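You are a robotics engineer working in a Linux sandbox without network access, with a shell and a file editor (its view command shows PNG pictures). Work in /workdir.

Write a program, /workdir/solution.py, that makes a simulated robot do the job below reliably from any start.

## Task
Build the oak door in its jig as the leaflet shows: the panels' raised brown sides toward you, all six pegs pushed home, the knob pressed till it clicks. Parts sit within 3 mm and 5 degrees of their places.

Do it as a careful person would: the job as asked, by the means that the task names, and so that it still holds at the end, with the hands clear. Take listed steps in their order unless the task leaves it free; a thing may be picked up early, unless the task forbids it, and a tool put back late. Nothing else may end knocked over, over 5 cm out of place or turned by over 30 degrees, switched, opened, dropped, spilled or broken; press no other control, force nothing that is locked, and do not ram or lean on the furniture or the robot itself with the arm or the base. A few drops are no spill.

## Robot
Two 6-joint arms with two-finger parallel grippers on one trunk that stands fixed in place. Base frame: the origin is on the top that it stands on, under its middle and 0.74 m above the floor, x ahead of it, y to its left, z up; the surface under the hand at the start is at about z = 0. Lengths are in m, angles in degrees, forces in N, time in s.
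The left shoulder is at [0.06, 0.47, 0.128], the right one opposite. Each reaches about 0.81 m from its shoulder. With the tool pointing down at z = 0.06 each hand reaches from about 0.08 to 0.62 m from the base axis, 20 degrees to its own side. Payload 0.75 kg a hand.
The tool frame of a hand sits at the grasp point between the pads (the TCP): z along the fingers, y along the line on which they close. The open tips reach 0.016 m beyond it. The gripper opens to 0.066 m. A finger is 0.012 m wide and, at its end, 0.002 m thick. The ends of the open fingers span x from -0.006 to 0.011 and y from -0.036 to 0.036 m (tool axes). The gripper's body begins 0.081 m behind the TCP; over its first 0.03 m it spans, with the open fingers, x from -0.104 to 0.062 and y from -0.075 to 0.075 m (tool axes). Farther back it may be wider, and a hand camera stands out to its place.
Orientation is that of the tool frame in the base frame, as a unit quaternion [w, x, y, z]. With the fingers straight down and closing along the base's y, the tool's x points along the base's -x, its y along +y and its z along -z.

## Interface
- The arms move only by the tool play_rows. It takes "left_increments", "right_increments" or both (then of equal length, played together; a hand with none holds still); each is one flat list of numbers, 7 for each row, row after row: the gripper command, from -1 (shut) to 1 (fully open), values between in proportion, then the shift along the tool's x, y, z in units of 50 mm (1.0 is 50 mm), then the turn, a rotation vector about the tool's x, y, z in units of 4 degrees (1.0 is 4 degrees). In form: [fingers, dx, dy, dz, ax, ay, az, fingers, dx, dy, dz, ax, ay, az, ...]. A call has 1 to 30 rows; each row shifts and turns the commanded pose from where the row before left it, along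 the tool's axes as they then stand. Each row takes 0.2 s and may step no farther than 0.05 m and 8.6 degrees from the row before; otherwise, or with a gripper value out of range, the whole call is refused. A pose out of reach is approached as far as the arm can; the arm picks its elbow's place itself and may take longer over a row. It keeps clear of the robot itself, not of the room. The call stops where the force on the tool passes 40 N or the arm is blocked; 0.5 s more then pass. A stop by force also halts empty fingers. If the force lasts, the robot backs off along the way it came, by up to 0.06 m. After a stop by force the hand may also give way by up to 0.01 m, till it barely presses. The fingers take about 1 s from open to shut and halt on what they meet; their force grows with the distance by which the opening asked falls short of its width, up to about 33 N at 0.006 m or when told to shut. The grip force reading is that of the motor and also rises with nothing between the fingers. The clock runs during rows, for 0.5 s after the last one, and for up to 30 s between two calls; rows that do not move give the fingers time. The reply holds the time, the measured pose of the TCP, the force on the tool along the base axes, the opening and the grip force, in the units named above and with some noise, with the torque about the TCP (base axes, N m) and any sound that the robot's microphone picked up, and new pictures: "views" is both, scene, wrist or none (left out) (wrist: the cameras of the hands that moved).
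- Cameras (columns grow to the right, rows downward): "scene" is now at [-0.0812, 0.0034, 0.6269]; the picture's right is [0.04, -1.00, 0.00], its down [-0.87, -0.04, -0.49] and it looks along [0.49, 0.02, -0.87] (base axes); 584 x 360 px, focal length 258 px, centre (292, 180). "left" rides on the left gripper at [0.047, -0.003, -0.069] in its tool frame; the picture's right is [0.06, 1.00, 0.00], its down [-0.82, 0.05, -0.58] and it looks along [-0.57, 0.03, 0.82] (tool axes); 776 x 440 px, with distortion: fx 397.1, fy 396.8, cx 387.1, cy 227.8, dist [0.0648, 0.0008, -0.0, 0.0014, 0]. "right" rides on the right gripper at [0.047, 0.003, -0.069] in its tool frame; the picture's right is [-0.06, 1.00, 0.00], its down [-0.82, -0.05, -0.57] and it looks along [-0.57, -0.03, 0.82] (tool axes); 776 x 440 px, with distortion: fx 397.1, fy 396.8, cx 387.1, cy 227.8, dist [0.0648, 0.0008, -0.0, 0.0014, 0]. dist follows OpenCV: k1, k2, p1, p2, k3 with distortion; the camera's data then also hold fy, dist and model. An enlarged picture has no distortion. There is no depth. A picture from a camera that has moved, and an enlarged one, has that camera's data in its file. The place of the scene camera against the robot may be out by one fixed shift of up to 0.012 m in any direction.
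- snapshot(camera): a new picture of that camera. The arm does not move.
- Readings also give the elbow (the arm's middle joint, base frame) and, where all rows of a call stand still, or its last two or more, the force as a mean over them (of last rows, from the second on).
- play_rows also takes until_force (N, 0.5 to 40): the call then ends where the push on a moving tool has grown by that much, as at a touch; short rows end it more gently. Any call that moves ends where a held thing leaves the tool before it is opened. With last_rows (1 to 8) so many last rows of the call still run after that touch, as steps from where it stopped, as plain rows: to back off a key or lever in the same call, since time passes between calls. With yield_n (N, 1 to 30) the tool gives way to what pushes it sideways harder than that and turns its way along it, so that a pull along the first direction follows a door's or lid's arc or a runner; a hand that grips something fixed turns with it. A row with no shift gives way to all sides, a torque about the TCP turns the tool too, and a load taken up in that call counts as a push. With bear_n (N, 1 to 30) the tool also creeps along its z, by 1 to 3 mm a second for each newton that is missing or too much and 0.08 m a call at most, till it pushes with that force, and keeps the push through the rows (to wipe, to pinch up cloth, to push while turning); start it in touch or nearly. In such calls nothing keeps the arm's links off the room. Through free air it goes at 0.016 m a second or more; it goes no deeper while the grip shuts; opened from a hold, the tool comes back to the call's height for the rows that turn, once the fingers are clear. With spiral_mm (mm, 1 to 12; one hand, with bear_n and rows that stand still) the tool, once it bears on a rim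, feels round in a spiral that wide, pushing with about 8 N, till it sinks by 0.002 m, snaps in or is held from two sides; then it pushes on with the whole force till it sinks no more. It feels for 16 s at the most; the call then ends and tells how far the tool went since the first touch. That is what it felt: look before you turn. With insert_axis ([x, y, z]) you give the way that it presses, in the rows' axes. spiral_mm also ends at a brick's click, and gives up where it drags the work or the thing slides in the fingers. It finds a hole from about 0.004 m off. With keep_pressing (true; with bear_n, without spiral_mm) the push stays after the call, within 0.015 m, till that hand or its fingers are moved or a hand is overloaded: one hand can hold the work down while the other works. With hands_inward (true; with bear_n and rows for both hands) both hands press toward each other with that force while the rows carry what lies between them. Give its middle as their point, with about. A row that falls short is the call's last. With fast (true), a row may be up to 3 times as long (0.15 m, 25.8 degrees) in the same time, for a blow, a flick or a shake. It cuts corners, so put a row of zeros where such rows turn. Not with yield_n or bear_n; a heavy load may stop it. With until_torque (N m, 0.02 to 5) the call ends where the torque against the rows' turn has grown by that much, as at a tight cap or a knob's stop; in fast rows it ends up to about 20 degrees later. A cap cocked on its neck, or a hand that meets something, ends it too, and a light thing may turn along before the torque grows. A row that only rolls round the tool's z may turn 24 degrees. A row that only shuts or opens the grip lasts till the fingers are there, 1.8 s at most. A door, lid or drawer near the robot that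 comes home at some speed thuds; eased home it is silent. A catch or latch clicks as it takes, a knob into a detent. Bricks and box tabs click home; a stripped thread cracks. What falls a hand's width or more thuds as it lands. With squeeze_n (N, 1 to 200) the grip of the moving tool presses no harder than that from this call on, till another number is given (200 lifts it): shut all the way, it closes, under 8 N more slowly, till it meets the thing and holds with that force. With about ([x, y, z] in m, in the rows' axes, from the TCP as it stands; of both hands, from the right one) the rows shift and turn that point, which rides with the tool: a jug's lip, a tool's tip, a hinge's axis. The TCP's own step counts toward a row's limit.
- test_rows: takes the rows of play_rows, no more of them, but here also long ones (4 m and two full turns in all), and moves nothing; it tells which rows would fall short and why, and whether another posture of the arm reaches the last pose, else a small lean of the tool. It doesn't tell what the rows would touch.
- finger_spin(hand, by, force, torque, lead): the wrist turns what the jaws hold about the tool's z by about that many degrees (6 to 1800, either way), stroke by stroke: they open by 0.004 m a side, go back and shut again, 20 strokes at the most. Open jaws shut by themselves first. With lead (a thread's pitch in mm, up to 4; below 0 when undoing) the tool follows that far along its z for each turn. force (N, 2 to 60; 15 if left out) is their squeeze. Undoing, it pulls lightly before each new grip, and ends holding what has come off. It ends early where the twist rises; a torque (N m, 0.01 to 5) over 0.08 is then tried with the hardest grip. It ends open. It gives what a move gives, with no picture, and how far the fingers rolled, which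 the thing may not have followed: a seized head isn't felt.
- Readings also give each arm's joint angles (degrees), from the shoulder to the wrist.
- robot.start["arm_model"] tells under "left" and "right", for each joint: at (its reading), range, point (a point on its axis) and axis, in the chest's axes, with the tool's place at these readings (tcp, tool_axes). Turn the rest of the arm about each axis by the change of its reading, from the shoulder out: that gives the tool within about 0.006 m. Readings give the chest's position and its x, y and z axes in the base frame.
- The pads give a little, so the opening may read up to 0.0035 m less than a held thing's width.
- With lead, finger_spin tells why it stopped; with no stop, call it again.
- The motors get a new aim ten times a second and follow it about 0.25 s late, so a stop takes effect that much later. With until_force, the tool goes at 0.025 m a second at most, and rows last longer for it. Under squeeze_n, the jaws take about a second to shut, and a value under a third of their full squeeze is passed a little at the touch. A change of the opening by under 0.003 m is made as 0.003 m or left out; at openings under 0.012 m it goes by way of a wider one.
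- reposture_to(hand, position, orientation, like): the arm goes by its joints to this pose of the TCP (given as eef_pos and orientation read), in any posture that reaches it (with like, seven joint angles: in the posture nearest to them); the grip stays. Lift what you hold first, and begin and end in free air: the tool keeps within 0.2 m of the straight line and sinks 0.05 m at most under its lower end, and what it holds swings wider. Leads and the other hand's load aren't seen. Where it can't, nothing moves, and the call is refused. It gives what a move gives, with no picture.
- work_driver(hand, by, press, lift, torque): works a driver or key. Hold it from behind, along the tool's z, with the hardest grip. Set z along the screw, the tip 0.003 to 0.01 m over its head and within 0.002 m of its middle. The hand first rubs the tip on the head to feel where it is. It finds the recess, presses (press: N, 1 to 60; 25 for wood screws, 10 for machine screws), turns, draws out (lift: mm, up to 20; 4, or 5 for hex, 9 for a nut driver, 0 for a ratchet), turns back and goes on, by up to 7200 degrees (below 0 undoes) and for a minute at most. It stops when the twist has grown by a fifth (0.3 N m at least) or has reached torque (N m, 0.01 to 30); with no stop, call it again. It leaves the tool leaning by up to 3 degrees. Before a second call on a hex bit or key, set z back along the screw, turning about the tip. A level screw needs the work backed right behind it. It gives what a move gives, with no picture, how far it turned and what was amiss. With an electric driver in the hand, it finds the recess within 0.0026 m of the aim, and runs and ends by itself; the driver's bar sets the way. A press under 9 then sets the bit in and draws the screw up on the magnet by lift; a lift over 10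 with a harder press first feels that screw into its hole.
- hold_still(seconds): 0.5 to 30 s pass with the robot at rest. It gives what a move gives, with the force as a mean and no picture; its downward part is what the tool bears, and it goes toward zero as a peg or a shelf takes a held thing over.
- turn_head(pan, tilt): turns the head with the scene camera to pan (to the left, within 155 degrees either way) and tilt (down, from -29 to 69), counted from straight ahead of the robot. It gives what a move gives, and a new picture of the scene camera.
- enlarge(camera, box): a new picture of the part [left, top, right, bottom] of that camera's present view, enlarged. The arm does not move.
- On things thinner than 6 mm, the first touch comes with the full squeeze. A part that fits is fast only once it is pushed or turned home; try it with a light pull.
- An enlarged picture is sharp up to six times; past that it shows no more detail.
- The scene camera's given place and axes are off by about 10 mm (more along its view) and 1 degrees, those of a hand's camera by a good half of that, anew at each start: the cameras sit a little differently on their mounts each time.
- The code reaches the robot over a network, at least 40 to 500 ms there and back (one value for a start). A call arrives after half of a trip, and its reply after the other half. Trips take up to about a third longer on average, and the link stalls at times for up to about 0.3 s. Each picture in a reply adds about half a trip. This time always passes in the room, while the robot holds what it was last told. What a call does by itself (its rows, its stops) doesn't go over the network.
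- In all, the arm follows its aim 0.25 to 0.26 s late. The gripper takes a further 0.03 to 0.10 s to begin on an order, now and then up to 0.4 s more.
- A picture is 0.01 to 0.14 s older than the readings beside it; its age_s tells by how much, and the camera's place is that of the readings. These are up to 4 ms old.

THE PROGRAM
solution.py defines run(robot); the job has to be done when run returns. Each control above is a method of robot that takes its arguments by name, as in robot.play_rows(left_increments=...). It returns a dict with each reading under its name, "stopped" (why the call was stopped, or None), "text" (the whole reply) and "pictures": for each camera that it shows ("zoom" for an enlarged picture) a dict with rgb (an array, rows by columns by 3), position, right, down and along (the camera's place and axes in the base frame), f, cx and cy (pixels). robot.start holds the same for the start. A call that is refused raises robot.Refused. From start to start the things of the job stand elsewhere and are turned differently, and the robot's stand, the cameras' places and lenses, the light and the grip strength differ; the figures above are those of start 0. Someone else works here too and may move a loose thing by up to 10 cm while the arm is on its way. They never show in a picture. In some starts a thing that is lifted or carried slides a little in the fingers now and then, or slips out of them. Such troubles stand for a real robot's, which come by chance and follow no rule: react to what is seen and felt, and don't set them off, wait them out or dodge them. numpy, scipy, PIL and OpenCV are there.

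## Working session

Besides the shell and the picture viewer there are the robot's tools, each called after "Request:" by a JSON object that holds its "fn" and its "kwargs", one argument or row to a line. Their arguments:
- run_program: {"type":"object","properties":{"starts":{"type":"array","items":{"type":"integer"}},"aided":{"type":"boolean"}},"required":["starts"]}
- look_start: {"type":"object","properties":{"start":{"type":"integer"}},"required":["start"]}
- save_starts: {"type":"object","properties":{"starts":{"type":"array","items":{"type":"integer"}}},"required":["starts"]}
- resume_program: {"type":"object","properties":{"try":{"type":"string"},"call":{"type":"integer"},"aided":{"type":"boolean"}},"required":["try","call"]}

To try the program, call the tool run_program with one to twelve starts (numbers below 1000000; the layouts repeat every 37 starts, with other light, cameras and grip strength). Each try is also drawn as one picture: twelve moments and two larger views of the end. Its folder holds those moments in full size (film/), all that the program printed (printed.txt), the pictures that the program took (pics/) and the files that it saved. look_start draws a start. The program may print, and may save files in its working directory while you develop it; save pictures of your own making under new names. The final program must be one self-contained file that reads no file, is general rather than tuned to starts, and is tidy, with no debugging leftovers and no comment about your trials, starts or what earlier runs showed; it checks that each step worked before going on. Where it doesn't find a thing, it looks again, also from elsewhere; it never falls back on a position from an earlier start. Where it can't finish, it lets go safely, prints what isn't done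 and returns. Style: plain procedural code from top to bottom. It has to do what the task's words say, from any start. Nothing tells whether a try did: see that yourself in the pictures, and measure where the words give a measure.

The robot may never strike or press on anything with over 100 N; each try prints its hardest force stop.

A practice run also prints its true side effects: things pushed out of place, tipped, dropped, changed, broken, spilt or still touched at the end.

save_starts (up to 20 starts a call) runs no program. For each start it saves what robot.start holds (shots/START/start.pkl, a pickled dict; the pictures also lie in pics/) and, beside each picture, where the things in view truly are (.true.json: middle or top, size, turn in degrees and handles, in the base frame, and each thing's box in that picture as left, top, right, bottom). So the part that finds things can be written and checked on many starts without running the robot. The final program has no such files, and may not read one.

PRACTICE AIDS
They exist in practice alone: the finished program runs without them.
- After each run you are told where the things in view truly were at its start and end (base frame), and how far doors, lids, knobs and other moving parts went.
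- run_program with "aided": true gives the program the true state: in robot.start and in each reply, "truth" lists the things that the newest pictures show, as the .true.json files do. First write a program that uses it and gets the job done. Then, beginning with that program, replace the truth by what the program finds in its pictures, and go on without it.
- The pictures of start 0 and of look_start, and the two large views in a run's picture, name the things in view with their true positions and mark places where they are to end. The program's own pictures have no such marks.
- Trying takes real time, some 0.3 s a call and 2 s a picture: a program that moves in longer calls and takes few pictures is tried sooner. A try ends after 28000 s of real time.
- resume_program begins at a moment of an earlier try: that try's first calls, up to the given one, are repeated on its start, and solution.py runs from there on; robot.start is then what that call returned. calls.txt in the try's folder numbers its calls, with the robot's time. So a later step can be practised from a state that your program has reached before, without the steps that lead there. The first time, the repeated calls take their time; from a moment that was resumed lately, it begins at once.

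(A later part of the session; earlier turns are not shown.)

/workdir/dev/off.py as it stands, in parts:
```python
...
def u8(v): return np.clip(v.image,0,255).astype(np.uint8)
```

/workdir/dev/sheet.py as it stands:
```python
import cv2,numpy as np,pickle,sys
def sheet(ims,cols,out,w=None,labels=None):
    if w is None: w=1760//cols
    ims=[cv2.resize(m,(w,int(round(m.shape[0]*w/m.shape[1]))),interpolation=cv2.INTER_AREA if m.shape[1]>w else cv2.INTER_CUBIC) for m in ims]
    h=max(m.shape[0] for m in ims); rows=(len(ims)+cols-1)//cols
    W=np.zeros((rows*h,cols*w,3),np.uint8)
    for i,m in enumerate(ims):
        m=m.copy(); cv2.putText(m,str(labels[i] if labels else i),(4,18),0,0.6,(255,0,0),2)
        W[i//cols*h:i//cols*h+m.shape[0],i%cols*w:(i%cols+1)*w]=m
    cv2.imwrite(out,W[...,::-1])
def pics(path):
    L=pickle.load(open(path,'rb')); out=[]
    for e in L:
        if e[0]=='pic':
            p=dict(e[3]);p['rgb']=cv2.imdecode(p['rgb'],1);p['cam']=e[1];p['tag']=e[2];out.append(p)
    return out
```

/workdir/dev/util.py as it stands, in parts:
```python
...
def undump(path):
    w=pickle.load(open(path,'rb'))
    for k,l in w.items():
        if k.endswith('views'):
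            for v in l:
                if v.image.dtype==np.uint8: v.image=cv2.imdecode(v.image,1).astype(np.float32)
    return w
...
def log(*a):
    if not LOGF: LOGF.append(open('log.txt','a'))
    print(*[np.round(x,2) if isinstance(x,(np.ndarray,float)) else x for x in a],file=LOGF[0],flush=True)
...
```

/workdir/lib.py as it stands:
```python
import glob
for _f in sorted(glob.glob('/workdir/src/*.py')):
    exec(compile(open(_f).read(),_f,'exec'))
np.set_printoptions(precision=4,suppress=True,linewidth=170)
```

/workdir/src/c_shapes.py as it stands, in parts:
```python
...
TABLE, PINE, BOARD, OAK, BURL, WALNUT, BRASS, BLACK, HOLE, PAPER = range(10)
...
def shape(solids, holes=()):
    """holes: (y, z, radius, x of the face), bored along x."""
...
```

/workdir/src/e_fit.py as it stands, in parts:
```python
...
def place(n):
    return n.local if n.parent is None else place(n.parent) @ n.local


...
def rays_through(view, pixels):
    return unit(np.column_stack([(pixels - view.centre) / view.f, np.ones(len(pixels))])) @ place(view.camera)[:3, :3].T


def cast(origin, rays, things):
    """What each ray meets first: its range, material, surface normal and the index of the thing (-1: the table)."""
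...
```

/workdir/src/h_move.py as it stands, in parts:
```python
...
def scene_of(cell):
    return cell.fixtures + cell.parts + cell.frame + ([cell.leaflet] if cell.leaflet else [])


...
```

```bash
cd /workdir && cat src/h_move.py src/i_see.py src/j_survey.py
```

```text
# ---------------------------------------------------------------- moving the arms
# A joint sags under weight and only starts once its command leads by its friction, so commands are given that lead.

SAG = np.array([0, 0.175, 0.08, 0.5, 0.3, 0]) * DEG
FRICTION = np.array([0.14, 0.8, 0.32, 0.15, 0.22, 0.19]) * DEG
PARK = {"left": np.array([10, -28, 105, 0, 95, 0]) * DEG, "right": np.array([-10, -28, 105, 0, 95, 0]) * DEG}


class Setback(Exception):
    """A step did not go as planned."""


def new_arm(hand, start):
    wrist = node(np.eye(4))
    tool = node(pose((0, 0, HAND_LENGTH)), wrist)
    q = read_joints(start, hand)
    given = inv(forward(IDEAL[hand], q)) @ camera_pose(start["pictures"][hand])
    fingers = {side: [thing(hand + " finger", s, np.eye(4), tool) for s in FINGERS[side]] for side in (-1, 1)}
    limbs = [thing(hand + " limb", LIMB, np.eye(4)) for _ in range(2)]
    return Record(hand=hand, build=build_of(hand), wrist=wrist, tool=tool, given_mount=given, camera=node(given, tool),
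                  fingers=fingers, limbs=limbs, parts=fingers[-1] + fingers[1] + limbs + [thing(hand + " palm", PALM, np.eye(4), tool)],
                  q=q, aim=read_pose(start, hand), lead={1: FRICTION.copy(), -1: -FRICTION}, grip=1.0, opening=OPEN,
                  force=np.zeros(3), load=None, sightings=[], mount_sightings=[], known=False,
                  errors=np.zeros(18), doubt=None,
                  pedestal=thing("pedestal", PEDESTAL, pose(SHOULDER[hand] * (1, 1, 0), rot_y(-90 * DEG))))


def new_cell(robot):
    arms = {hand: new_arm(hand, robot.start) for hand in HANDS}
    cell = Record(robot=robot, arms=arms, fixtures=[], parts=[], leaflet=None,
                  frame=[thing("post", POST, np.eye(4))] + [arm.pedestal for arm in arms.values()])
    take_readings(cell, robot.start)
    return cell


def pose_arm(arm):
    """Set the arm's nodes to its readings."""
    T, points, axes = chain(arm.build, arm.q)
    arm.wrist.local = T @ inv(arm.tool.local)
    for side, parts in arm.fingers.items():
        for part in parts:
            part.local = pose((0, side * arm.opening / 2, 0))
    for limb, a, b in zip(arm.limbs, points[1:3], points[2:4]):
        limb.local = frame(a, axes[1], b - a)


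def take_readings(cell, reply):
    for hand, arm in cell.arms.items():
        arm.q, arm.opening = read_joints(reply, hand), reply[hand + "_opening"]
        arm.force = np.array(reply[hand + "_ft_force"])
        pose_arm(arm)


def scene_of(cell):
    return cell.fixtures + cell.parts + cell.frame + ([cell.leaflet] if cell.leaflet else [])


def robot_of(cell):
    return [part for arm in cell.arms.values() for part in arm.parts]


def other_arm(cell, arm):
    return cell.arms[OTHER[arm.hand]]


def sag(arm, q):
    return -SAG * weight_torques(arm.build, q, arm.load.mass if arm.load else 0.0)


def resting_command(arm, q):
    return q + sag(arm, q) + (arm.lead[1] + arm.lead[-1]) / 2


def command_afresh(cell, arm):
    """Tell the arm to stay where it is, so that its commanded pose is known again."""
    q = resting_command(arm, arm.q)
    T = forward(IDEAL[arm.hand], q)
    x, y, z, w = Rotation.from_matrix(T[:3, :3]).as_quat().tolist()
    try:
        take_readings(cell, cell.robot.reposture_to(hand=arm.hand, position=T[:3, 3].tolist(), orientation=[w, x, y, z],
                                                    like=np.insert(q * MIRROR[arm.hand] / DEG, 2, 0).tolist()))
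        arm.aim = T
    except cell.robot.Refused:
        arm.aim = forward(IDEAL[arm.hand], arm.q)


def play(cell, arm, commands):
    """Play joint commands as rows. Raises a Setback where the robot stops them."""
    aims = [arm.aim]
    for q in commands:
        T, before = forward(IDEAL[arm.hand], q), aims[-1]
        step = gap(before, T)
        count = 1 + int(max(norm(step[:3]) / 0.048, norm(step[3:]) / (8.4 * DEG)))
        aims += [nudged(before, step * (k + 1) / count) for k in range(count)]
    for first in range(0, len(aims) - 1, 30):
        batch = aims[first:first + 31]
        rows = []
        for a, b in zip(batch, batch[1:]):
            step = inv(a) @ b
            rows += [arm.grip] + (step[:3, 3] / 0.05).tolist() + (rotvec(step) / (4 * DEG)).tolist()
        reply = cell.robot.play_rows(**{arm.hand + "_increments": rows}, views="none")
        arm.aim, cell.heard = batch[-1], reply["text"]
        take_readings(cell, reply)
        if reply["stopped"]:
            command_afresh(cell, arm)
            raise Setback("the %s arm was stopped: %s" % (arm.hand, reply["stopped"]))


def paced(way, pace):
    """The way cut into rows of at most pace, eased in and out."""
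    lengths = [max(travel(a, b), 0.3 * (norm((b - a)[3:]) + 0.7 * norm((b - a)[:3]))) for a, b in zip(way, way[1:])]
    marks = np.r_[0, np.cumsum(lengths)]
    count = int(marks[-1] / pace + 2)
    speeds = np.minimum(1, np.minimum(np.arange(count) + 1, count - np.arange(count)) / 2.5)
    at = np.cumsum(speeds) / speeds.sum() * marks[-1]
    return np.column_stack([np.interp(at, marks, joint) for joint in np.array(way).T])


def follow(cell, arm, way, pace=0.04, free=True):
    """Go along the joint sets from where the arm is. In free air the outcome teaches the joints' leads."""
    begin = arm.q
    rows = paced([begin] + list(way), pace)
    reached, heading, commands = begin.copy(), np.zeros(6), []
    for q in rows:
        moves = np.abs(q - reached) > 0.025 * DEG
        heading = np.where(moves, np.sign(q - reached), heading)
        reached = np.where(moves, q, reached)
        lead = np.where(heading > 0, arm.lead[1], np.where(heading < 0, arm.lead[-1], (arm.lead[1] + arm.lead[-1]) / 2))
        commands.append(q + sag(arm, q) + lead)
    play(cell, arm, commands + [commands[-1], resting_command(arm, rows[-1])])
    if free:
        short = rows[-1] - arm.q
        stuck = np.abs(arm.q - begin) < 0.02 * DEG
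        lesson = np.clip(np.where(stuck, short + 0.25 * FRICTION * heading, 0.6 * short), -0.6 * DEG, 0.6 * DEG)
        for side in (-1, 1):
            arm.lead[side] += lesson * np.where(heading == side, 1, np.where(heading == 0, 0, 0.3))
        middle = (arm.lead[1] + arm.lead[-1]) / 2
        half = np.clip((arm.lead[1] - arm.lead[-1]) / 2, 0.3 * FRICTION, 2.2 * FRICTION)
        arm.lead = {1: middle + half, -1: middle - half}


def line_to(arm, goal, begin=None):
    """The joint sets along the straight way of the tool to the goal, or None."""
    begin = place(arm.tool) if begin is None else begin
    step = gap(begin, goal)
    count = 1 + int(max(norm(step[:3]) / 0.008, norm(step[3:]) / (3 * DEG)))
    way = [posture(arm.build, nudged(begin, step * k / count), -2 * DEG) for k in range(count + 1)]
    if any(q is None for q in way) or np.abs(np.diff(way, axis=0)).max() > 14 * DEG:
        return None
    return way[1:]


def slide(cell, arm, goal, pace=0.012, free=True):
    way = line_to(arm, goal)
    if way is None:
        raise Setback("the %s arm can't move straight there" % arm.hand)
    follow(cell, arm, way, pace, free)


def home_in(cell, arm, goal, point=None, near=0.4 * MM, tries=5):
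    """Bring the tool to the goal in small steps, till the point (given at the goal) is that near its place."""
    point = goal[:3, 3] if point is None else point
    for _ in range(tries):
        T = place(arm.tool)
        now = apply(T @ inv(goal), point)
        miss = np.r_[point - now, gap(T, goal)[3:]]
        if norm(miss[:3]) < near and norm(miss[3:]) < 0.3 * DEG + 4 * near:
            return True
        weights = np.array([1, 1, 1, 0.04, 0.04, 0.04])
        rates = joint_rates(arm.build, arm.q, now) * weights[:, None]
        best = None
        for resting in ((), (1,), (1, 2), (0, 1), (0, 1, 2)):
            used = rates * [j not in resting for j in range(6)]
            step = np.linalg.solve(used.T @ used + 1e-5 * np.eye(6), used.T @ (miss * weights))
            cost = norm(used @ step - miss * weights) ** 2 + sum((0.25 * MM, 0.4 * MM, 0.25 * MM)[j] ** 2 for j in range(3) if j not in resting)
            if best is None or cost < best[0]:
                best = cost, step
        follow(cell, arm, [arm.q + best[1]], 0.012)
    return norm(apply(place(arm.tool) @ inv(goal), point) - point) < near


def set_fingers(cell, arm, opening):
    arm.grip = float(np.clip(2 * opening / OPEN - 1, -1, 1))
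    for _ in range(3):
        before = arm.opening
        take_readings(cell, cell.robot.play_rows(**{arm.hand + "_increments": [arm.grip, 0, 0, 0, 0, 0, 0] * 2}, views="none"))
        if abs(arm.opening - before) < 0.3 * MM or abs(arm.opening - opening) < 1 * MM:
            return


def space_for(cell, arm, without=(), opening=None):
    things = [t for t in scene_of(cell) + other_arm(cell, arm).parts if t is not arm.load and all(t is not u for u in without)]
    load = apply(inv(place(arm.tool)) @ place(arm.load), arm.load.skin) if arm.load else None
    return space_of(arm.build, things, arm.opening if opening is None else opening, load)


def travel_to(cell, arm, goal):
    """Go to the joint set by a way that keeps clear of all that is known."""
    space = space_for(cell, arm)
    for margin in (0.03, 0.018) if arm.known else (0.06, 0.04):
        way = joint_way(space, arm.q, goal, margin)
        if way:
            return follow(cell, arm, way[1:], 0.03 if arm.load else 0.042)
    raise Setback("the %s arm found no clear way" % arm.hand)


def park(cell, arm):
    if travel(arm.q, PARK[arm.hand]) > 0.03:
        travel_to(cell, arm, PARK[arm.hand])


# ---------------------------------------------------------------- pictures, and what they tell of the arms
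# An arm's errors are 18 numbers: of its base's pose, of its joints' zeros and of its camera's pose on the hand.

ERROR_SPREAD = np.r_[slack((11, 11, 3), (0.6, 0.6, 1.2)), np.array([1, 0.7, 0.4, 3, 2.5, 3.5]) * DEG, slack((5, 5, 11), 0.5)]


def wrist_view(cell, arm, towards=None, zoom=1.0):
    """An undistorted picture from the hand, enlarged round a point if one is given."""
    size = np.array(cell.robot.start["pictures"][arm.hand]["rgb"].shape[1::-1])
    picture = enlarged(cell, arm.hand, place(arm.camera), size, towards, zoom)
    q = posture(IDEAL[arm.hand], camera_pose(picture) @ inv(arm.given_mount), -1.0)
    if q is not None and travel(q, arm.q) < 0.01:
        arm.q = q
        pose_arm(arm)
    return view_of(picture, arm.camera, robot_of(cell) + cell.frame)


def head_view(cell, towards=None, zoom=1.0):
    size = np.array(cell.robot.start["pictures"]["scene"]["rgb"].shape[1::-1])
    return view_of(enlarged(cell, "scene", place(cell.head), size, towards, zoom), cell.head, robot_of(cell) + cell.frame)


def enlarged(cell, camera, T, size, towards, zoom):
    half, middle = size / zoom / 2, size / 2
    if towards is not None:
        p = apply(inv(T), towards)
        middle = np.clip(middle + cell.robot.start["pictures"][camera]["f"] * p[:2] / max(p[2], 0.01), half, size - half)
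    corners = np.rint(np.r_[middle - half, middle + half]).astype(int).tolist()
    return cell.robot.enlarge(camera=camera, box=corners)["pictures"]["zoom"]


def frozen(view):
    """The view as it will stay when the robot moves on."""
    return Record(**{**vars(view), "camera": node(place(view.camera)),
                     "blockers": [thing(t.name, t.shape, place(t)) for t in view.blockers]})


def set_errors(arm, errors):
    arm.errors = errors
    arm.build = Record(base=nudged(IDEAL[arm.hand].base, errors[:6]), offset=errors[6:12])
    arm.camera.local = arm.given_mount @ pose(errors[12:15], rot(errors[15:]))
    arm.pedestal.local[:2, 3] = arm.build.base[:2, 3]
    pose_arm(arm)


def camera_rates(arm, q):
    """The camera's pose at these readings, and how it shifts and turns with each of the arm's errors."""
    C = forward(arm.build, q) @ arm.camera.local
    rates = np.zeros((6, 18))
    rates[:, :6] = lever_map(C[:3, 3] - arm.build.base[:3, 3])
    rates[:, 6:12] = joint_rates(arm.build, q, C[:3, 3])
    rates[:3, 12:15] = rates[3:, 15:] = C[:3, :3]
    return C, rates


def lever_map(lever):
    """Takes a shift and turn at one point to those at a point that lies this far from it."""
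    M = np.eye(6)
    M[:3, 3:] = np.cross(np.eye(3), lever).T
    return M


def own_to_outer(T):
    return np.kron(np.eye(2), T[:3, :3])


def learn_errors(arm):
    """Least squares over all sightings; the newest counts most, so the model is best where the arm now is."""
    for _ in range(4):
        information = np.diag(1 / ERROR_SPREAD ** 2)
        pull = -information @ arm.errors
        terms = []
        for mount, covariance in arm.mount_sightings:
            step = inv(arm.camera.local) @ mount
            terms.append((np.eye(18)[12:], np.r_[step[:3, 3], rotvec(step)], covariance + np.diag(slack(0.3, 0.12) ** 2)))
        for s in arm.sightings:
            C, rates = camera_rates(arm, s.q)
            newest = s is arm.sightings[-1] and arm.known
            terms.append((rates, gap(C, s.camera), s.covariance + np.diag(slack(0.35, 0.09) ** 2) * (0.15 if newest else 1)))
        for rates, miss, covariance in terms:
            weight = np.linalg.inv(covariance)
            if arm.known:
                weight = weight / (1 + miss @ weight @ miss / 40)
            information = information + rates.T @ weight @ rates
            pull = pull + rates.T @ weight @ miss
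        arm.doubt = np.linalg.inv(information)
        set_errors(arm, arm.errors + arm.doubt @ pull)


def anchors_of(cell):
    return cell.fixtures + [part for part in cell.parts if part.steady]


def sight_fingers(cell, arm, view):
    """Find the camera's pose on the hand from where the fingers show."""
    fingers = [arm.fingers[side][0] for side in (-1, 1)]
    hand_only = Record(**{**vars(view), "blockers": []})
    before, best = arm.camera.local, None
    for depth in (0,) if arm.mount_sightings else (0, 0.012, -0.008, 0.022):
        arm.camera.local = before @ pose((0, 0, depth))
        fit([hand_only], fingers, fingers, [(arm.camera, slack((4, 4, 6), 0.5))], (16, 6) if arm.mount_sightings else (60, 20), 3)
        result = fit([hand_only], fingers, fingers, [(arm.camera, slack((4, 4, 6), 0.4))], (6, 4), 3)
        if best is None or result.overall > best[0].overall:
            best = result, arm.camera.local
    arm.camera.local = before
    if best[0].overall > 0.45:
        arm.mount_sightings.append((best[1], best[0].covariance))
        learn_errors(arm)
    return best[0]


def sight_fixtures(cell, arm, view):
    """Find the hand from the fixtures that the view shows, and learn the arm's errors from that."""
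    anchors, things, W = anchors_of(cell), scene_of(cell), arm.wrist.local
    if arm.doubt is None:
        learn_errors(arm)
    C, rates = camera_rates(arm, arm.q)
    to_wrist = own_to_outer(W).T @ lever_map(W[:3, 3] - C[:3, 3])
    covariance = to_wrist @ rates @ arm.doubt @ rates.T @ to_wrist.T
    spread = 1.3 * np.sqrt(np.diag(covariance)) + slack(1.0, 0.3)
    reach = int(np.clip(view.f * (norm(spread[3:5]) * 1.6 + norm(spread[:2]) * 4), 8, 70))
    random, best = np.random.default_rng(2), None
    for attempt in range(6 if reach > 30 else 1):
        start = random.multivariate_normal(np.zeros(6), covariance) * (attempt > 0)
        arm.wrist.local = W @ pose(start[:3], rot(start[3:]))
        if reach > 12:
            fit([view], anchors, things, [(arm.wrist, spread)], (reach, 20) if reach > 30 else (reach,), 9)
        result = fit([view], anchors, things, [(arm.wrist, spread + slack(1.0, 0.2))], (8, 4), 6)
        if best is None or result.overall > best[0].overall:
            best = result, arm.wrist.local
        if result.overall > 0.68:
            break
    result, found = best
    arm.wrist.local = W
    if result.overall < 0.55 or result.total < 120:
        return None
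    C = found @ arm.tool.local @ arm.camera.local
    to_camera = lever_map(C[:3, 3] - found[:3, 3]) @ own_to_outer(found)
    arm.sightings = arm.sightings[:12] + arm.sightings[12:][-24:]
    arm.sightings.append(Record(q=arm.q, camera=C, covariance=to_camera @ result.covariance @ to_camera.T))
    learn_errors(arm)
    return result


def look_postures(arm, space, targets, ranges, steepest, count, room, seed=0):
    """Random joint sets at which the camera looks at one of the targets from the clear."""
    random, found = np.random.default_rng(seed), []
    for _ in range(count * 60):
        target = targets[random.integers(len(targets))]
        along = unit(random.normal(size=3) * 0.6 - EZ)
        if along[2] > -math.cos(steepest):
            continue
        C = frame(target - along * random.uniform(*ranges), random.normal(size=3), along) @ pose(rotation=rot(EX * -8 * DEG))
        q = posture(arm.build, C @ inv(arm.camera.local), 7 * DEG)
        if q is not None and clearance(space, q) > room:
            found.append(q)
            if len(found) == count:
                break
    return found


def calibrate(cell, arm):
    """Look at the fixtures from those postures that tell most about the arm's errors. Gives the views."""
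    targets = [apply(place(f), s.middle) for f in cell.fixtures if f.name != "stile rack" for s in f.shape.solids]
    space = space_for(cell, arm)
    choices = [q for q in look_postures(arm, space, targets, (0.22, 0.3), 48 * DEG, 160, 0.07) if forward(arm.build, q)[2, 3] > 0.16]
    noise, views = np.diag(1 / slack(1, 0.25) ** 2), []
    learn_errors(arm)

    def worth(q):
        rates = camera_rates(arm, q)[1]
        return np.linalg.slogdet(np.eye(6) + noise @ rates @ arm.doubt @ rates.T)[1] - 1.5 * travel(arm.q, q)

    for _ in range(min(12, len(choices))):
        travel_to(cell, arm, choices.pop(int(np.argmax([worth(q) for q in choices]))))
        view = wrist_view(cell, arm)
        if len(arm.mount_sightings) < 3:
            sight_fingers(cell, arm, view)
        sight_fixtures(cell, arm, view)
        views.append((arm.q, view, frozen(view)))
        if len(arm.sightings) >= 6 and arm.mount_sightings:
            arm.known = True
            learn_errors(arm)
            for q, _, still in views:
                still.camera.local = forward(arm.build, q) @ arm.camera.local
            return [still for _, _, still in views]
    raise Setback("the %s hand's camera can't make out the fixtures" % arm.hand)


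# ---------------------------------------------------------------- finding the kit and the leaflet

def draw_back(cell, arm):
    """From the start, draw the hand up and in before it swings aside."""
    follow(cell, arm, [np.r_[arm.q[0], PARK[arm.hand][1:]], PARK[arm.hand]])
    command_afresh(cell, arm)


def values_at(view, picture, points):
    pixels, depth = project(view, points)
    at = np.clip(np.rint(pixels), 0, view.size - 1).astype(int)
    return picture[at[..., 1], at[..., 0]] * in_picture(view, pixels, depth, 0)


def best_spot(view, picture, inside, outside, xs, ys, turns):
    """The pose on the table at which the inside points lie on high values of the picture and the others on low ones."""
    shifts = np.array(corners_of(xs, ys, [0]))
    weights = np.r_[np.full(len(inside), 1 / len(inside)), np.full(len(outside), -1 / len(outside))]
    scores = np.array([values_at(view, picture, np.vstack([inside, outside]) @ rot_z(turn).T + shifts[:, None]) @ weights
                       for turn in turns])
    turn, shift = np.unravel_index(scores.argmax(), scores.shape)
    return pose(shifts[shift], rot_z(turns[turn])), scores.max()


def table_views(cell):
    """Enlarged head pictures that together cover the table."""
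    whole = Record(camera=cell.head, f=cell.robot.start["pictures"]["scene"]["f"], centre=np.zeros(2))
    size = np.array(cell.robot.start["pictures"]["scene"]["rgb"].shape[1::-1])
    rays = rays_through(whole, np.array(corners_of((-0.29, 0, 0.29), (-0.13, 0.19))) * size)
    return [head_view(cell, place(cell.head)[:3, 3] + ray, 2.9) for ray in rays]


def find_kit(cell, overview):
    cell.kit = node(pose((0.3, 0, 0)))
    cell.fixtures = [thing(name, s, pose(at), cell.kit) for name, (s, at) in FIXTURES.items()]
    cell.jig = cell.fixtures[0]
    eye = place(cell.head)[:3, 3]
    rays = unit(apply(cell.kit.local, corners_of(np.arange(-0.13, 0.14, 0.012), np.arange(-0.48, 0.48, 0.012), [0])) - eye)
    reach, _, _, owner = cast(eye, rays, cell.fixtures)
    points = apply(inv(cell.kit.local), eye + rays * reach[:, None])
    logs = np.log(overview.image + 14)
    yellow = np.clip((logs[..., 0] + logs[..., 1]) / 2 - logs[..., 2] + 0.5 * (logs[..., 0] - logs[..., 1]), 0, None)
    yellow = np.clip(yellow - np.median(yellow), 0, 0.3)
    cell.kit.local, _ = best_spot(overview, yellow, points[owner >= 0][::2], points[owner < 0][::2],
                                  np.arange(0.15, 0.5, 0.008), np.arange(-0.3, 0.3, 0.008), np.arange(-9, 10, 3) * DEG)
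    views = table_views(cell)
    free = [(cell.kit, slack((8, 8, 0), (0, 0, 1.5)))]
    fit(views, cell.fixtures, cell.fixtures, free, (30,), 8)
    result = fit(views, cell.fixtures, cell.fixtures, free + [(cell.head, slack((6, 6, 14), 0.7))], (24, 10, 4), 6)
    return result.overall > 0.4, views


def find_leaflet(cell, overview, views):
    bright = np.clip((overview.image.min(2) - np.median(overview.image.min(2))) / 60, 0, 1)
    up, along = np.meshgrid(np.linspace(0.02, 0.6, 8), np.linspace(-0.2, 0.2, 21))
    inside = np.column_stack([-0.0965 + 0.095 * up.ravel(), along.ravel(), 0.265 * up.ravel()])
    outside = np.vstack([inside[up.ravel() < 0.2] * (1, 1, 0) - (0.03, 0, 0),
                         inside[along.ravel() > 0.16] + (0, 0.04, 0), inside[along.ravel() < -0.16] - (0, 0.04, 0)])
    T, _ = best_spot(overview, bright, inside, outside, np.arange(0.5, 0.8, 0.008), np.arange(-0.5, 0.5, 0.008),
                     np.arange(-12, 13, 3) * DEG)
    cell.leaflet = thing("leaflet", LEAFLET, T)
    return fit([overview] + views, [cell.leaflet], scene_of(cell), [(cell.leaflet, slack((8, 8, 0), (0, 0, 2)))], (20, 5))


def new_part(cell, kind, name, its_shape, mass, T):
    part = thing(name, its_shape, T)
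    part.kind, part.mass, part.skin, part.steady, part.done = kind, mass, surface_points(its_shape), False, False
    cell.parts.append(part)
    return part


def fill_racks(cell):
    """Suppose each racked part in its rack; all are looked for before they are taken."""
    def at(x, y, z):
        return cell.kit.local @ pose((x, y, z))
    cell.lower = new_part(cell, "stile", "plain stile", PLAIN_STILE, 0.18, at(0.1, 0.19, 0.0305))
    cell.upper = new_part(cell, "stile", "knob stile", KNOB_STILE, 0.18, at(0.16, 0.19, 0.0305))
    cell.panels = [new_part(cell, "panel", "panel %d" % (i + 1), PANEL, 0.12, at(x, -0.33, 0.0795)) for i, x in enumerate((0.01, 0.085))]
    cell.pegs = [new_part(cell, "peg", "peg %d" % (i + 1), PEG, 0.004, at(x, y, 0.0297)) for i, (x, y) in enumerate(PEG_HOMES)]
    cell.knob = new_part(cell, "knob", "knob", KNOB, 0.01, at(0.015, 0.4025, 0.0297))
    cell.rails = []


def look_round(cell, points, before, count):
    """Hand pictures of a place from the sides that show most of its points and differ most from those seen before."""
    middle, views = points.mean(0), []
    arms = sorted(cell.arms.values(), key=lambda arm: norm(arm.build.base[:3, 3] - middle))
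    for arm in arms:
        if arm.load is not None or len(views) == count:
            continue
        if norm(place(other_arm(cell, arm).tool)[:3, 3] - middle) < 0.45:
            park(cell, other_arm(cell, arm))
        choices = []
        for q in look_postures(arm, space_for(cell, arm), [middle], (0.24, 0.32), 58 * DEG, 60, 0.05):
            T = forward(arm.build, q)
            eye = (T @ arm.camera.local)[:3, 3]
            shown = cast(eye, unit(points - eye), [t for t in scene_of(cell) if all(t is not r for r in cell.rails)])[0]
            if T[2, 3] > 0.15:
                choices.append((q, unit(eye - middle), np.mean(shown > norm_rows(points - eye) - 0.005)))
        while choices and len(views) < count:
            seen = np.array([unit(place(v.camera)[:3, 3] - middle) for v in before + views])
            worth = [3 * shown + min(1.0, norm_rows(seen - side).min()) * 2 - 0.6 * travel(arm.q, q) for q, side, shown in choices]
            try:
                travel_to(cell, arm, choices.pop(int(np.argmax(worth)))[0])
            except Setback:
                continue
            view = wrist_view(cell, arm)
            sight_fixtures(cell, arm, view)
            views.append(frozen(view))
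    return views
```

```bash
cd /workdir && cat dev/collect4.py dev/util.py dev/off.py dev/mock1.py dev/draw.py build.py py; ls runs; ls shots | head -50; python3 tab.py 0 6
```

```text
def run(robot):
  try:
    cell=new_cell(robot)
    for arm in cell.arms.values(): draw_back(cell,arm)
    r=robot.turn_head(pan=0,tilt=56);cell.head=node(camera_pose(r['pictures']['scene']));truth=r['truth']
    ov=head_view(cell);ok,views=find_kit(cell,ov);lf=find_leaflet(cell,ov,views);fill_racks(cell)
    log('kit',ok,cell.kit.local[:3,3]/MM,'leaf',cell.leaflet.local[:3,3]/MM,lf.overall)
    hv=[frozen(v) for v in [ov]+views];wv=[];rv=[]
    k=np.array([t for t in truth if t['name']=='door knob'][0]['centre'])-(0.006,0.403,0.029);k[2]=0;W=cell.kit.local@inv(pose(np.round(k,2)))
    allt={tuple(t['centre']):t for t in robot.start['truth']+truth if 'rail' in t['name']}
    for arm in cell.arms.values():
        wv+=calibrate(cell,arm);log(arm.hand,len(wv),'errors',mm(arm.errors[:6]),arm.errors[6:12]/DEG,mm(arm.errors[12:]))
        log([mm(gap(camera_rates(arm,s.q)[0],s.camera)).tolist() for s in arm.sightings])
        if robot.start['time']>=0 and len(allt)>0:
            T=place(arm.tool);rng=np.random.default_rng(0)
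            for i in range(3):
                G=shifted(T,rng.normal(size=3)*0.01+(0,0,0.01));n=[]
                if line_to(arm,G) is None: continue
                slide(cell,arm,G);n.append(norm(gap(place(arm.tool),G)[:3])/MM)
                for j in range(5):
                    ok=home_in(cell,arm,G,near=0.25*MM,tries=1);n.append(norm(gap(place(arm.tool),G)[:3])/MM)
                    if ok: break
                log(' home',np.array(n),arm.lead[1]/DEG,arm.lead[-1]/DEG)
        park(cell,arm)
    for t in robot.snapshot(camera='scene')['truth']+robot.snapshot(camera='right')['truth']:
        if 'rail' in t['name']: allt[tuple(t['centre'])]=t
    spots=[]
    for c,t in allt.items():
        c=apply(W,c)
        if any(norm(c-s)<0.07 for s in spots): continue
        spots.append(c);pts=c+np.array(corners_of((-.05,0,.05),(-.05,0,.05),(0.01,)))
        v=look_round(cell,pts,hv[:1],3);rv+=v;log('spot',c,len(v))
    dump('s',cell=cell,head_views=hv,cal_views=wv,rail_views=rv,truth=list(allt.values()),W=W,alltruth=truth)
  except Exception: print(traceback.format_exc()[-500:])
import pickle,traceback,time
def dump(name,**what):
    robot=what['cell'].robot;what['cell'].robot=None
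    vs=[v for k,l in what.items() if k.endswith('views') for v in l];old=[v.image for v in vs]
    for v in vs: v.image=v.image if v.image.dtype==np.uint8 else cv2.imencode('.png',np.rint(v.image).astype(np.uint8))[1]
    pickle.dump(what,open(name+'.pkl','wb'))
    for v,o in zip(vs[::-1],old[::-1]): v.image=o
    what['cell'].robot=robot
def undump(path):
    w=pickle.load(open(path,'rb'))
    for k,l in w.items():
        if k.endswith('views'):
            for v in l:
                if v.image.dtype==np.uint8: v.image=cv2.imdecode(v.image,1).astype(np.float32)
    return w
LOGF=[]
def log(*a):
    if not LOGF: LOGF.append(open('log.txt','a'))
    print(*[np.round(x,2) if isinstance(x,(np.ndarray,float)) else x for x in a],file=LOGF[0],flush=True)
def mm(g): return np.round(g/slack(1,1),1)
from lib import *
import lib,glob,sys
exec(open('/workdir/dev/util.py').read());exec(open('/workdir/dev/draw.py').read())
from sheet import sheet
def u8(v): return np.clip(v.image,0,255).astype(np.uint8)
# kinematic mock with ray-cast pictures
import pickle,json,sys,numpy as np,time,os
g={};exec(open('/workdir/solution.py').read(),g);globals().update(g)
class M:
    class Refused(Exception): pass
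    def __init__(s,n):
        s.start=pickle.load(open(f'/workdir/shots/{n}/start.pkl','rb'));tr=s.start['truth']=json.load(open(f'/workdir/shots/{n}/pics/000_scene.true.json'))['things']
        s.c=new_cell(s);s.T={h:read_pose(s.start,h) for h in HANDS};s.op={h:OPEN for h in HANDS};s.t=0;s.calls=0
        k=np.array([t for t in tr if t['name']=='door knob'][0]['centre'])-(0.006,0.403,0.029);k[2]=0
        s.c.kit=node(pose(k));s.c.fixtures=[thing(n,sh,pose(k+at)) for n,(sh,at) in FIXTURES.items()];fill_racks(s.c);s.c.leaflet=thing('l',LEAFLET,pose(k+(0.32,-0.06,0)))
        s.H=frame((-0.074,0,0.634),(-0.83,0,-0.558),(0.558,0,-0.83))
    def reply(s,**k):
        r=dict(s.start,stopped=None,text='',**k);s.calls+=1
        for h in HANDS:
            q=posture(IDEAL[h],s.T[h],-1);T,P,_=chain(IDEAL[h],q);x,y,z,w=Rotation.from_matrix(T[:3,:3]).as_quat()
            r.update({h+'_eef_pos':T[:3,3],h+'_orientation':[w,x,y,z],h+'_joint angles':np.insert(q*MIRROR[h]/DEG,2,0),h+'_elbow':P[2],h+'_opening':s.op[h]})
        take_readings(s.c,r);return r
    def play_rows(s,views=None,**k):
        for h in HANDS:
            if h+'_increments' in k:
                R=np.reshape(k[h+'_increments'],(-1,7));assert 0<len(R)<=30;s.t+=0.5+0.2*len(R)
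                for r in R:
                    assert norm(r[1:4])<=1 and norm(r[4:])*4<=8.6
                    s.T[h]=s.T[h]@pose(r[1:4]*0.05,rot(r[4:]*4*DEG));s.op[h]=(r[0]+1)/2*OPEN
        return s.reply()
    def reposture_to(s,hand,position,orientation,like):
        s.T[hand]=read_pose({hand+'_eef_pos':position,hand+'_orientation':orientation},hand);return s.reply()
    def turn_head(s,pan,tilt): return s.reply(pictures={'scene':s.enlarge('scene',[0,0,584,360])['pictures']['zoom']})
    def snapshot(s,camera): return s.reply()
    def enlarge(s,camera,box):
        p=s.start['pictures'][camera];H,W=p['rgb'].shape[:2];z=W/(box[2]-box[0]);C=s.H if camera=='scene' else place(s.c.arms[camera].camera)
        p=dict(position=C[:3,3],right=C[:3,0],down=C[:3,1],along=C[:3,2],f=p['f']*z,cx=(W/2-box[0])*z,cy=(H/2-box[1])*z)
        v=Record(camera=node(C),f=p['f']/2,centre=np.array([p['cx'],p['cy']])/2-.5)
        px=np.array(np.meshgrid(np.arange(W//2),np.arange(H//2))).reshape(2,-1).T
        _,m,n,_=cast(C[:3,3],rays_through(v,px),scene_of(s.c)+robot_of(s.c))
        p['rgb']=cv2.resize((np.exp(COLOUR[m])*(0.68+0.32*n[:,2:]*np.where(n[:,2:]>0,1,.5))).reshape(H//2,W//2,3),(W,H)).astype(np.uint8)
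        return {'pictures':{'zoom':p}}
os.makedirs('/tmp/m',exist_ok=True);os.chdir('/tmp/m')
for n in sys.argv[1:]:
    open('log.txt','w');t=time.time();m=M(int(n));g['run'](m);print(n,m.calls,round(m.t),round(time.time()-t));print(open('log.txt').read()[-1500:])
def overlay(view,things,targets=None,step=3,scale=1):
    im=np.clip(view.image,0,255).astype(np.uint8)
    if scale!=1: im=cv2.resize(im,None,fx=scale,fy=scale,interpolation=cv2.INTER_CUBIC)
    s=edge_samples(view,targets or things,things,step)
    if len(s.owner):
        sc,off=edge_profiles(s,4); ok=(sc*(np.abs(off)<1.5)).max(1)>0.25
        for p,o in zip(s.pixels,ok):
            cv2.circle(im,tuple(int(round(v*16)) for v in (p+.5)*scale-.5),14,(0,60,255) if o else (255,0,0),-1,cv2.LINE_AA,4)
    return im
import sys,glob
parts=[open(f).read() for f in sorted(glob.glob('/workdir/src/*.py')) if len(sys.argv)==1 or not f.endswith('z_main.py')]
for f in sys.argv[1:]: parts.append('\n'+open(f).read())
open('/workdir/solution.py','w').write(''.join(parts).rstrip()+'\n')
#!/bin/bash
# usage: ./py [seconds] script args  (or script on stdin with -)
T=120; if [[ $1 =~ ^[0-9]+$ ]]; then T=$1; shift; fi
cd /workdir; OMP_NUM_THREADS=1 OPENBLAS_NUM_THREADS=1 PYTHONPATH=/workdir:/workdir/dev:$PYTHONPATH timeout -s INT $T python3 "$@"
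002_start1
004_start0
005_start0
005_start1
005_start2
006_start24
007_start14
007_start16
007_start18
007_start19
007_start24
007_start3
008_start14
008_start16
008_start18
008_start24
008_start3
009_start18
009_start24
010_start18
010_start24
011_start17
011_start22
011_start28
011_start4
0
1
10
11
12
13
14
15
16
17
18
19
2
20
21
22
23
24
25
26
27
28
29
3
30
31
32
33
34
35
36
37
38
39
4
5
6
7
8
9
--- 0 shift 0.0 0.0 [[0.624, -0.08]] 6
   end ra [0.17, -0.065, 0.01] 146.0 90 [0.0, 0.019]
   double [0.274, -0.241, 0.032] 90.0 94 [0.001, 0.063]
   end ra [0.469, -0.301, 0.01] -161.0 90 [0.0, 0.019]
--- 1 shift 0.05 0.0 [[0.671, -0.081]] 6
   end ra [0.531, -0.484, 0.01] -37.0 90 [0.0, 0.019]
   double [0.397, -0.425, 0.026] 90.0 87 [-0.002, 0.054]
   end ra [0.194, 0.02, 0.01] -20.0 90 [0.0, 0.019]
--- 2 shift 0.05 0.05 [[0.663, -0.006]] 6
   double [0.205, -0.299, 0.029] -105.0 74 [-0.008, 0.065]
   end ra [0.197, -0.019, 0.01] -2.0 90 [0.0, 0.019]
--- 3 shift 0.0 0.0 [[0.624, -0.08]] 6
   plain  [0.4, 0.176, 0.031] -90.0 0 [0.008, 0.053]
   end ra [0.079, -0.259, 0.01] -23.0 90 [0.0, 0.019]
   double [0.417, -0.236, 0.012] -118.0 87 [-0.001, 0.026]
   end ra [0.434, -0.072, 0.01] 139.0 90 [0.0, 0.019]
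--- 4 shift 0.05 -0.05 [[0.677, -0.134]] 6
   end ra [0.234, -0.559, 0.01] -134.0 90 [0.0, 0.019]
   double [0.338, -0.394, 0.095] -90.0 10 [0.005, 0.186]
   end ra [0.477, -0.164, 0.01] -33.0 90 [0.0, 0.019]
--- 5 shift 0.05 -0.15 [[0.661, -0.158]] 6
   end ra [0.501, -0.378, 0.01] -135.0 90 [0.0, 0.019]
   double [0.301, -0.348, 0.033] 21.0 102 [-0.006, 0.071]
   end ra [0.142, -0.652, 0.01] 23.0 90 [0.0, 0.019]
```

```bash
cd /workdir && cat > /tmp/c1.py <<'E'
from off import *
import time
for n in (4,17,22,28):
    w=undump(f'runs/011_start{n}/s.pkl');cell=w['cell']
    if n==4: print(w['truth'][:2])
    for key in ('head_views','cal_views','rail_views'):
        acc={}
        for v in w[key][::2]:
            px=np.array(np.meshgrid(np.arange(0,v.size[0],4),np.arange(0,v.size[1],4))).reshape(2,-1).T
            t=time.time();r,m,nn,o=cast(place(v.camera)[:3,3],rays_through(v,px),scene_of(cell)+v.blockers);dt=time.time()-t
            L=np.log(v.image[px[:,1],px[:,0]]+6);F=np.column_stack([L.mean(1),L[:,0]-L[:,1],L[:,1]-L[:,2]])
            t0=np.median(F[m==TABLE],0);acc.setdefault('T',[]).append(t0)
            for k in (PINE,BOARD,OAK,BURL,WALNUT,BRASS,BLACK,PAPER):
                if (m==k).sum()>15: acc.setdefault(k,[]).append(np.median(F[m==k],0)-t0)
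        print(n,key[:4],'%.2f'%dt,' '.join('%s:%s'%(k,','.join('%d'%x for x in np.median(a,0)*100)) for k,a in sorted(acc.items(),key=str)))
E
./py /tmp/c1.py
```

```text
[{'name': 'end rail', 'centre': [0.234, -0.559, 0.01], 'size': [0.045, 0.019, 0.181], 'yaw': -134.0, 'tilt': 90, 'foot_top_z': [0.0, 0.019]}, {'name': 'double-grooved rail', 'centre': [0.338, -0.394, 0.095], 'size': [0.045, 0.019, 0.181], 'yaw': -90.0, 'tilt': 10, 'foot_top_z': [0.005, 0.186]}]
4 head 0.05 T:491,-11,18 1:45,19,7 2:22,33,17 3:28,12,-6 4:-13,30,13 5:-39,40,12 7:-43,6,-11 9:61,-1,-12
4 cal_ 0.07 T:487,-14,13 1:42,24,7 2:25,33,16 3:31,30,-6 4:-16,43,10 5:-28,39,10 6:19,38,30 7:-93,13,-11 9:53,14,-10
4 rail 0.07 T:477,-16,13 1:35,24,7 2:25,34,15 3:53,24,-9 4:-16,45,12 5:-42,35,10 7:-101,14,-9 9:54,14,-9
17 head 0.05 T:488,-8,20 1:43,20,8 2:21,27,17 3:24,11,-5 4:-13,32,15 5:-41,39,13 7:-45,6,-11 9:63,-3,-12
17 cal_ 0.08 T:486,-10,18 1:15,28,11 2:22,32,16 3:24,28,-6 4:-11,43,11 5:-28,40,10 6:2,40,33 7:-87,13,-12 9:62,10,-15
17 rail 0.08 T:496,-8,20 1:36,22,9 2:25,31,13 3:49,14,-14 4:-3,43,14 5:-34,35,9 6:-31,48,38 7:-115,16,-7 9:60,10,-13
22 head 0.05 T:487,-11,15 1:41,23,10 2:23,33,17 3:22,21,-5 4:-7,43,13 5:-42,36,12 6:4,44,31 7:-50,9,-13 9:66,6,-11
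22 cal_ 0.08 T:477,-8,17 1:35,27,10 2:29,32,16 3:42,29,-7 4:10,44,11 5:-21,39,10 6:6,42,33 7:-85,14,-9 9:71,10,-12
22 rail 0.07 T:477,-8,17 1:27,28,10 2:28,33,15 3:-4,30,-5 4:-16,44,11 5:-48,33,11 7:-107,17,-8 9:65,11,-11
28 head 0.04 T:497,-9,16 1:40,14,3 2:23,29,16 3:23,5,3 4:-2,31,13 5:-37,40,11 7:-46,7,-12 9:59,-3,-12
28 cal_ 0.07 T:488,-8,16 1:46,19,7 2:26,31,16 3:20,14,0 4:-5,42,10 5:-27,39,10 6:20,34,28 7:-81,14,-11 9:67,9,-12
28 rail 0.08 T:482,-8,15 1:11,27,13 2:25,32,15 3:11,25,-6 4:-16,40,12 7:-111,15,-8 9:69,9,-11
```

```bash
cd /workdir && cat > src/k_seek.py <<'E'


# ---------------------------------------------------------------- seeking a part that lies anywhere
# Tints are given against the table's: least and most brightness, and the two colour differences.

TINTS = [(TABLE, -0.7, 0.3, 0, 0), (OAK, -0.35, 0.45, 0.27, -0.06), (OAK, 0.35, 0.9, 0.12, -0.13), (PINE, -0.3, 0.6, 0.26, 0.1),
         (PINE, 0.45, 0.8, 0.1, 0.08), (BOARD, -0.2, 0.4, 0.33, 0.16), (BURL, -0.25, 0.3, 0.43, 0.12),
         (WALNUT, -1.0, -0.25, 0.38, 0.1), (BRASS, -0.5, 0.5, 0.42, 0.33), (BLACK, -3, -0.6, 0.14, -0.09)]
LOOKS_LIKE = {"rail": (OAK,), "stile": (OAK,), "panel": (OAK, BURL, WALNUT, BOARD), "peg": (WALNUT, BURL), "knob": (BRASS,)}


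def traces_in(view, things, kind):
    """Where the view shows the kind's colours, where the known things don't account for them, and the things' range."""
    width, height = view.size
    pixels = np.array(np.meshgrid(np.arange(1, width, 3), np.arange(1, height, 3))).transpose(1, 2, 0)
    eye = place(view.camera)[:3, 3]
    rays = rays_through(view, pixels.reshape(-1, 2))
    reach, material, _, _ = cast(eye, rays, things + view.blockers)
    ground = eye + rays * reach[:, None]
    material = np.where((ground[:, 0] < -0.1) | (ground[:, 0] > 0.72) | (np.abs(ground[:, 1]) > 0.85), PAPER, material)
    reach, material = (cv2.resize(a.reshape(pixels.shape[:2]).astype(np.float32), None, fx=3, fy=3,
                                  interpolation=cv2.INTER_NEAREST) for a in (reach, material))
    reach, material = (np.pad(a, ((0, 3), (0, 3)), "edge")[:height, :width] for a in (reach, material))
    logs = np.log(cv2.GaussianBlur(view.image, (0, 0), 1.0) + 6)
    tint = np.stack([logs.mean(2), logs[..., 0] - logs[..., 1], logs[..., 1] - logs[..., 2]], -1)
    green = (material == TABLE) & (tint[..., 1] < -0.02)
    tint -= np.median(tint[green], 0) if green.sum() > 500 else (4.87, -0.1, 0.16)
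    misses = [(0.5 * (tint[..., 0] - np.clip(tint[..., 0], low, high))) ** 2 + (tint[..., 1] - u) ** 2 + (1.4 * (tint[..., 2] - v)) ** 2
              for _, low, high, u, v in TINTS]
    shown = np.isin(np.array([t[0] for t in TINTS])[np.argmin(misses, 0)], LOOKS_LIKE[kind]).astype(np.uint8)
    shown = cv2.morphologyEx(shown, cv2.MORPH_OPEN, np.ones((3, 3), np.uint8))
    alike = np.isin(material, LOOKS_LIKE[kind] + (BLACK, PAPER) + (() if kind in ("rail", "stile") else (BOARD, BURL, BRASS)))
    fresh = shown & (1 - cv2.dilate(alike.astype(np.uint8), np.ones((9, 9), np.uint8)))
    closed = cv2.morphologyEx(shown, cv2.MORPH_CLOSE, np.ones((7, 7), np.uint8))
    return Record(view=view, fresh=fresh, reach=cv2.erode(reach, np.ones((5, 5), np.uint8)),
                  outside=cv2.distanceTransform(1 - closed, cv2.DIST_L2, 3))
E
cat > /tmp/c2.py <<'E'
from off import *
import time
ims=[]
for n,idx in ((4,0),(17,0),(22,1),(28,0)):
    w=undump(f'runs/011_start{n}/s.pkl');cell=w['cell']
    for v in (w['head_views'][5],w['rail_views'][3*idx],w['rail_views'][3*idx+4]):
        t=time.time();tr=traces_in(v,scene_of(cell),'rail');print(round(time.time()-t,2),end=' ')
        im=u8(v).copy();im[tr.outside==0]=(im[tr.outside==0]*0.5+(0,0,127)).astype(np.uint8);im[tr.fresh>0]=(im[tr.fresh>0]*0.5+(127,0,0)).astype(np.uint8)
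        ims.append(cv2.resize(im,(500,290)))
cv2.imwrite('v/a.png',np.vstack([np.hstack(ims[i:i+3]) for i in range(0,12,3)])[...,::-1])
E
cat lib.py; ./py /tmp/c2.py
```

```text
import glob
for _f in sorted(glob.glob('/workdir/src/*.py')):
    exec(compile(open(_f).read(),_f,'exec'))
np.set_printoptions(precision=4,suppress=True,linewidth=170)
0.13 0.19 0.19 0.12 0.17 0.19 0.1 0.2 0.19 0.11 0.19 0.2 
```

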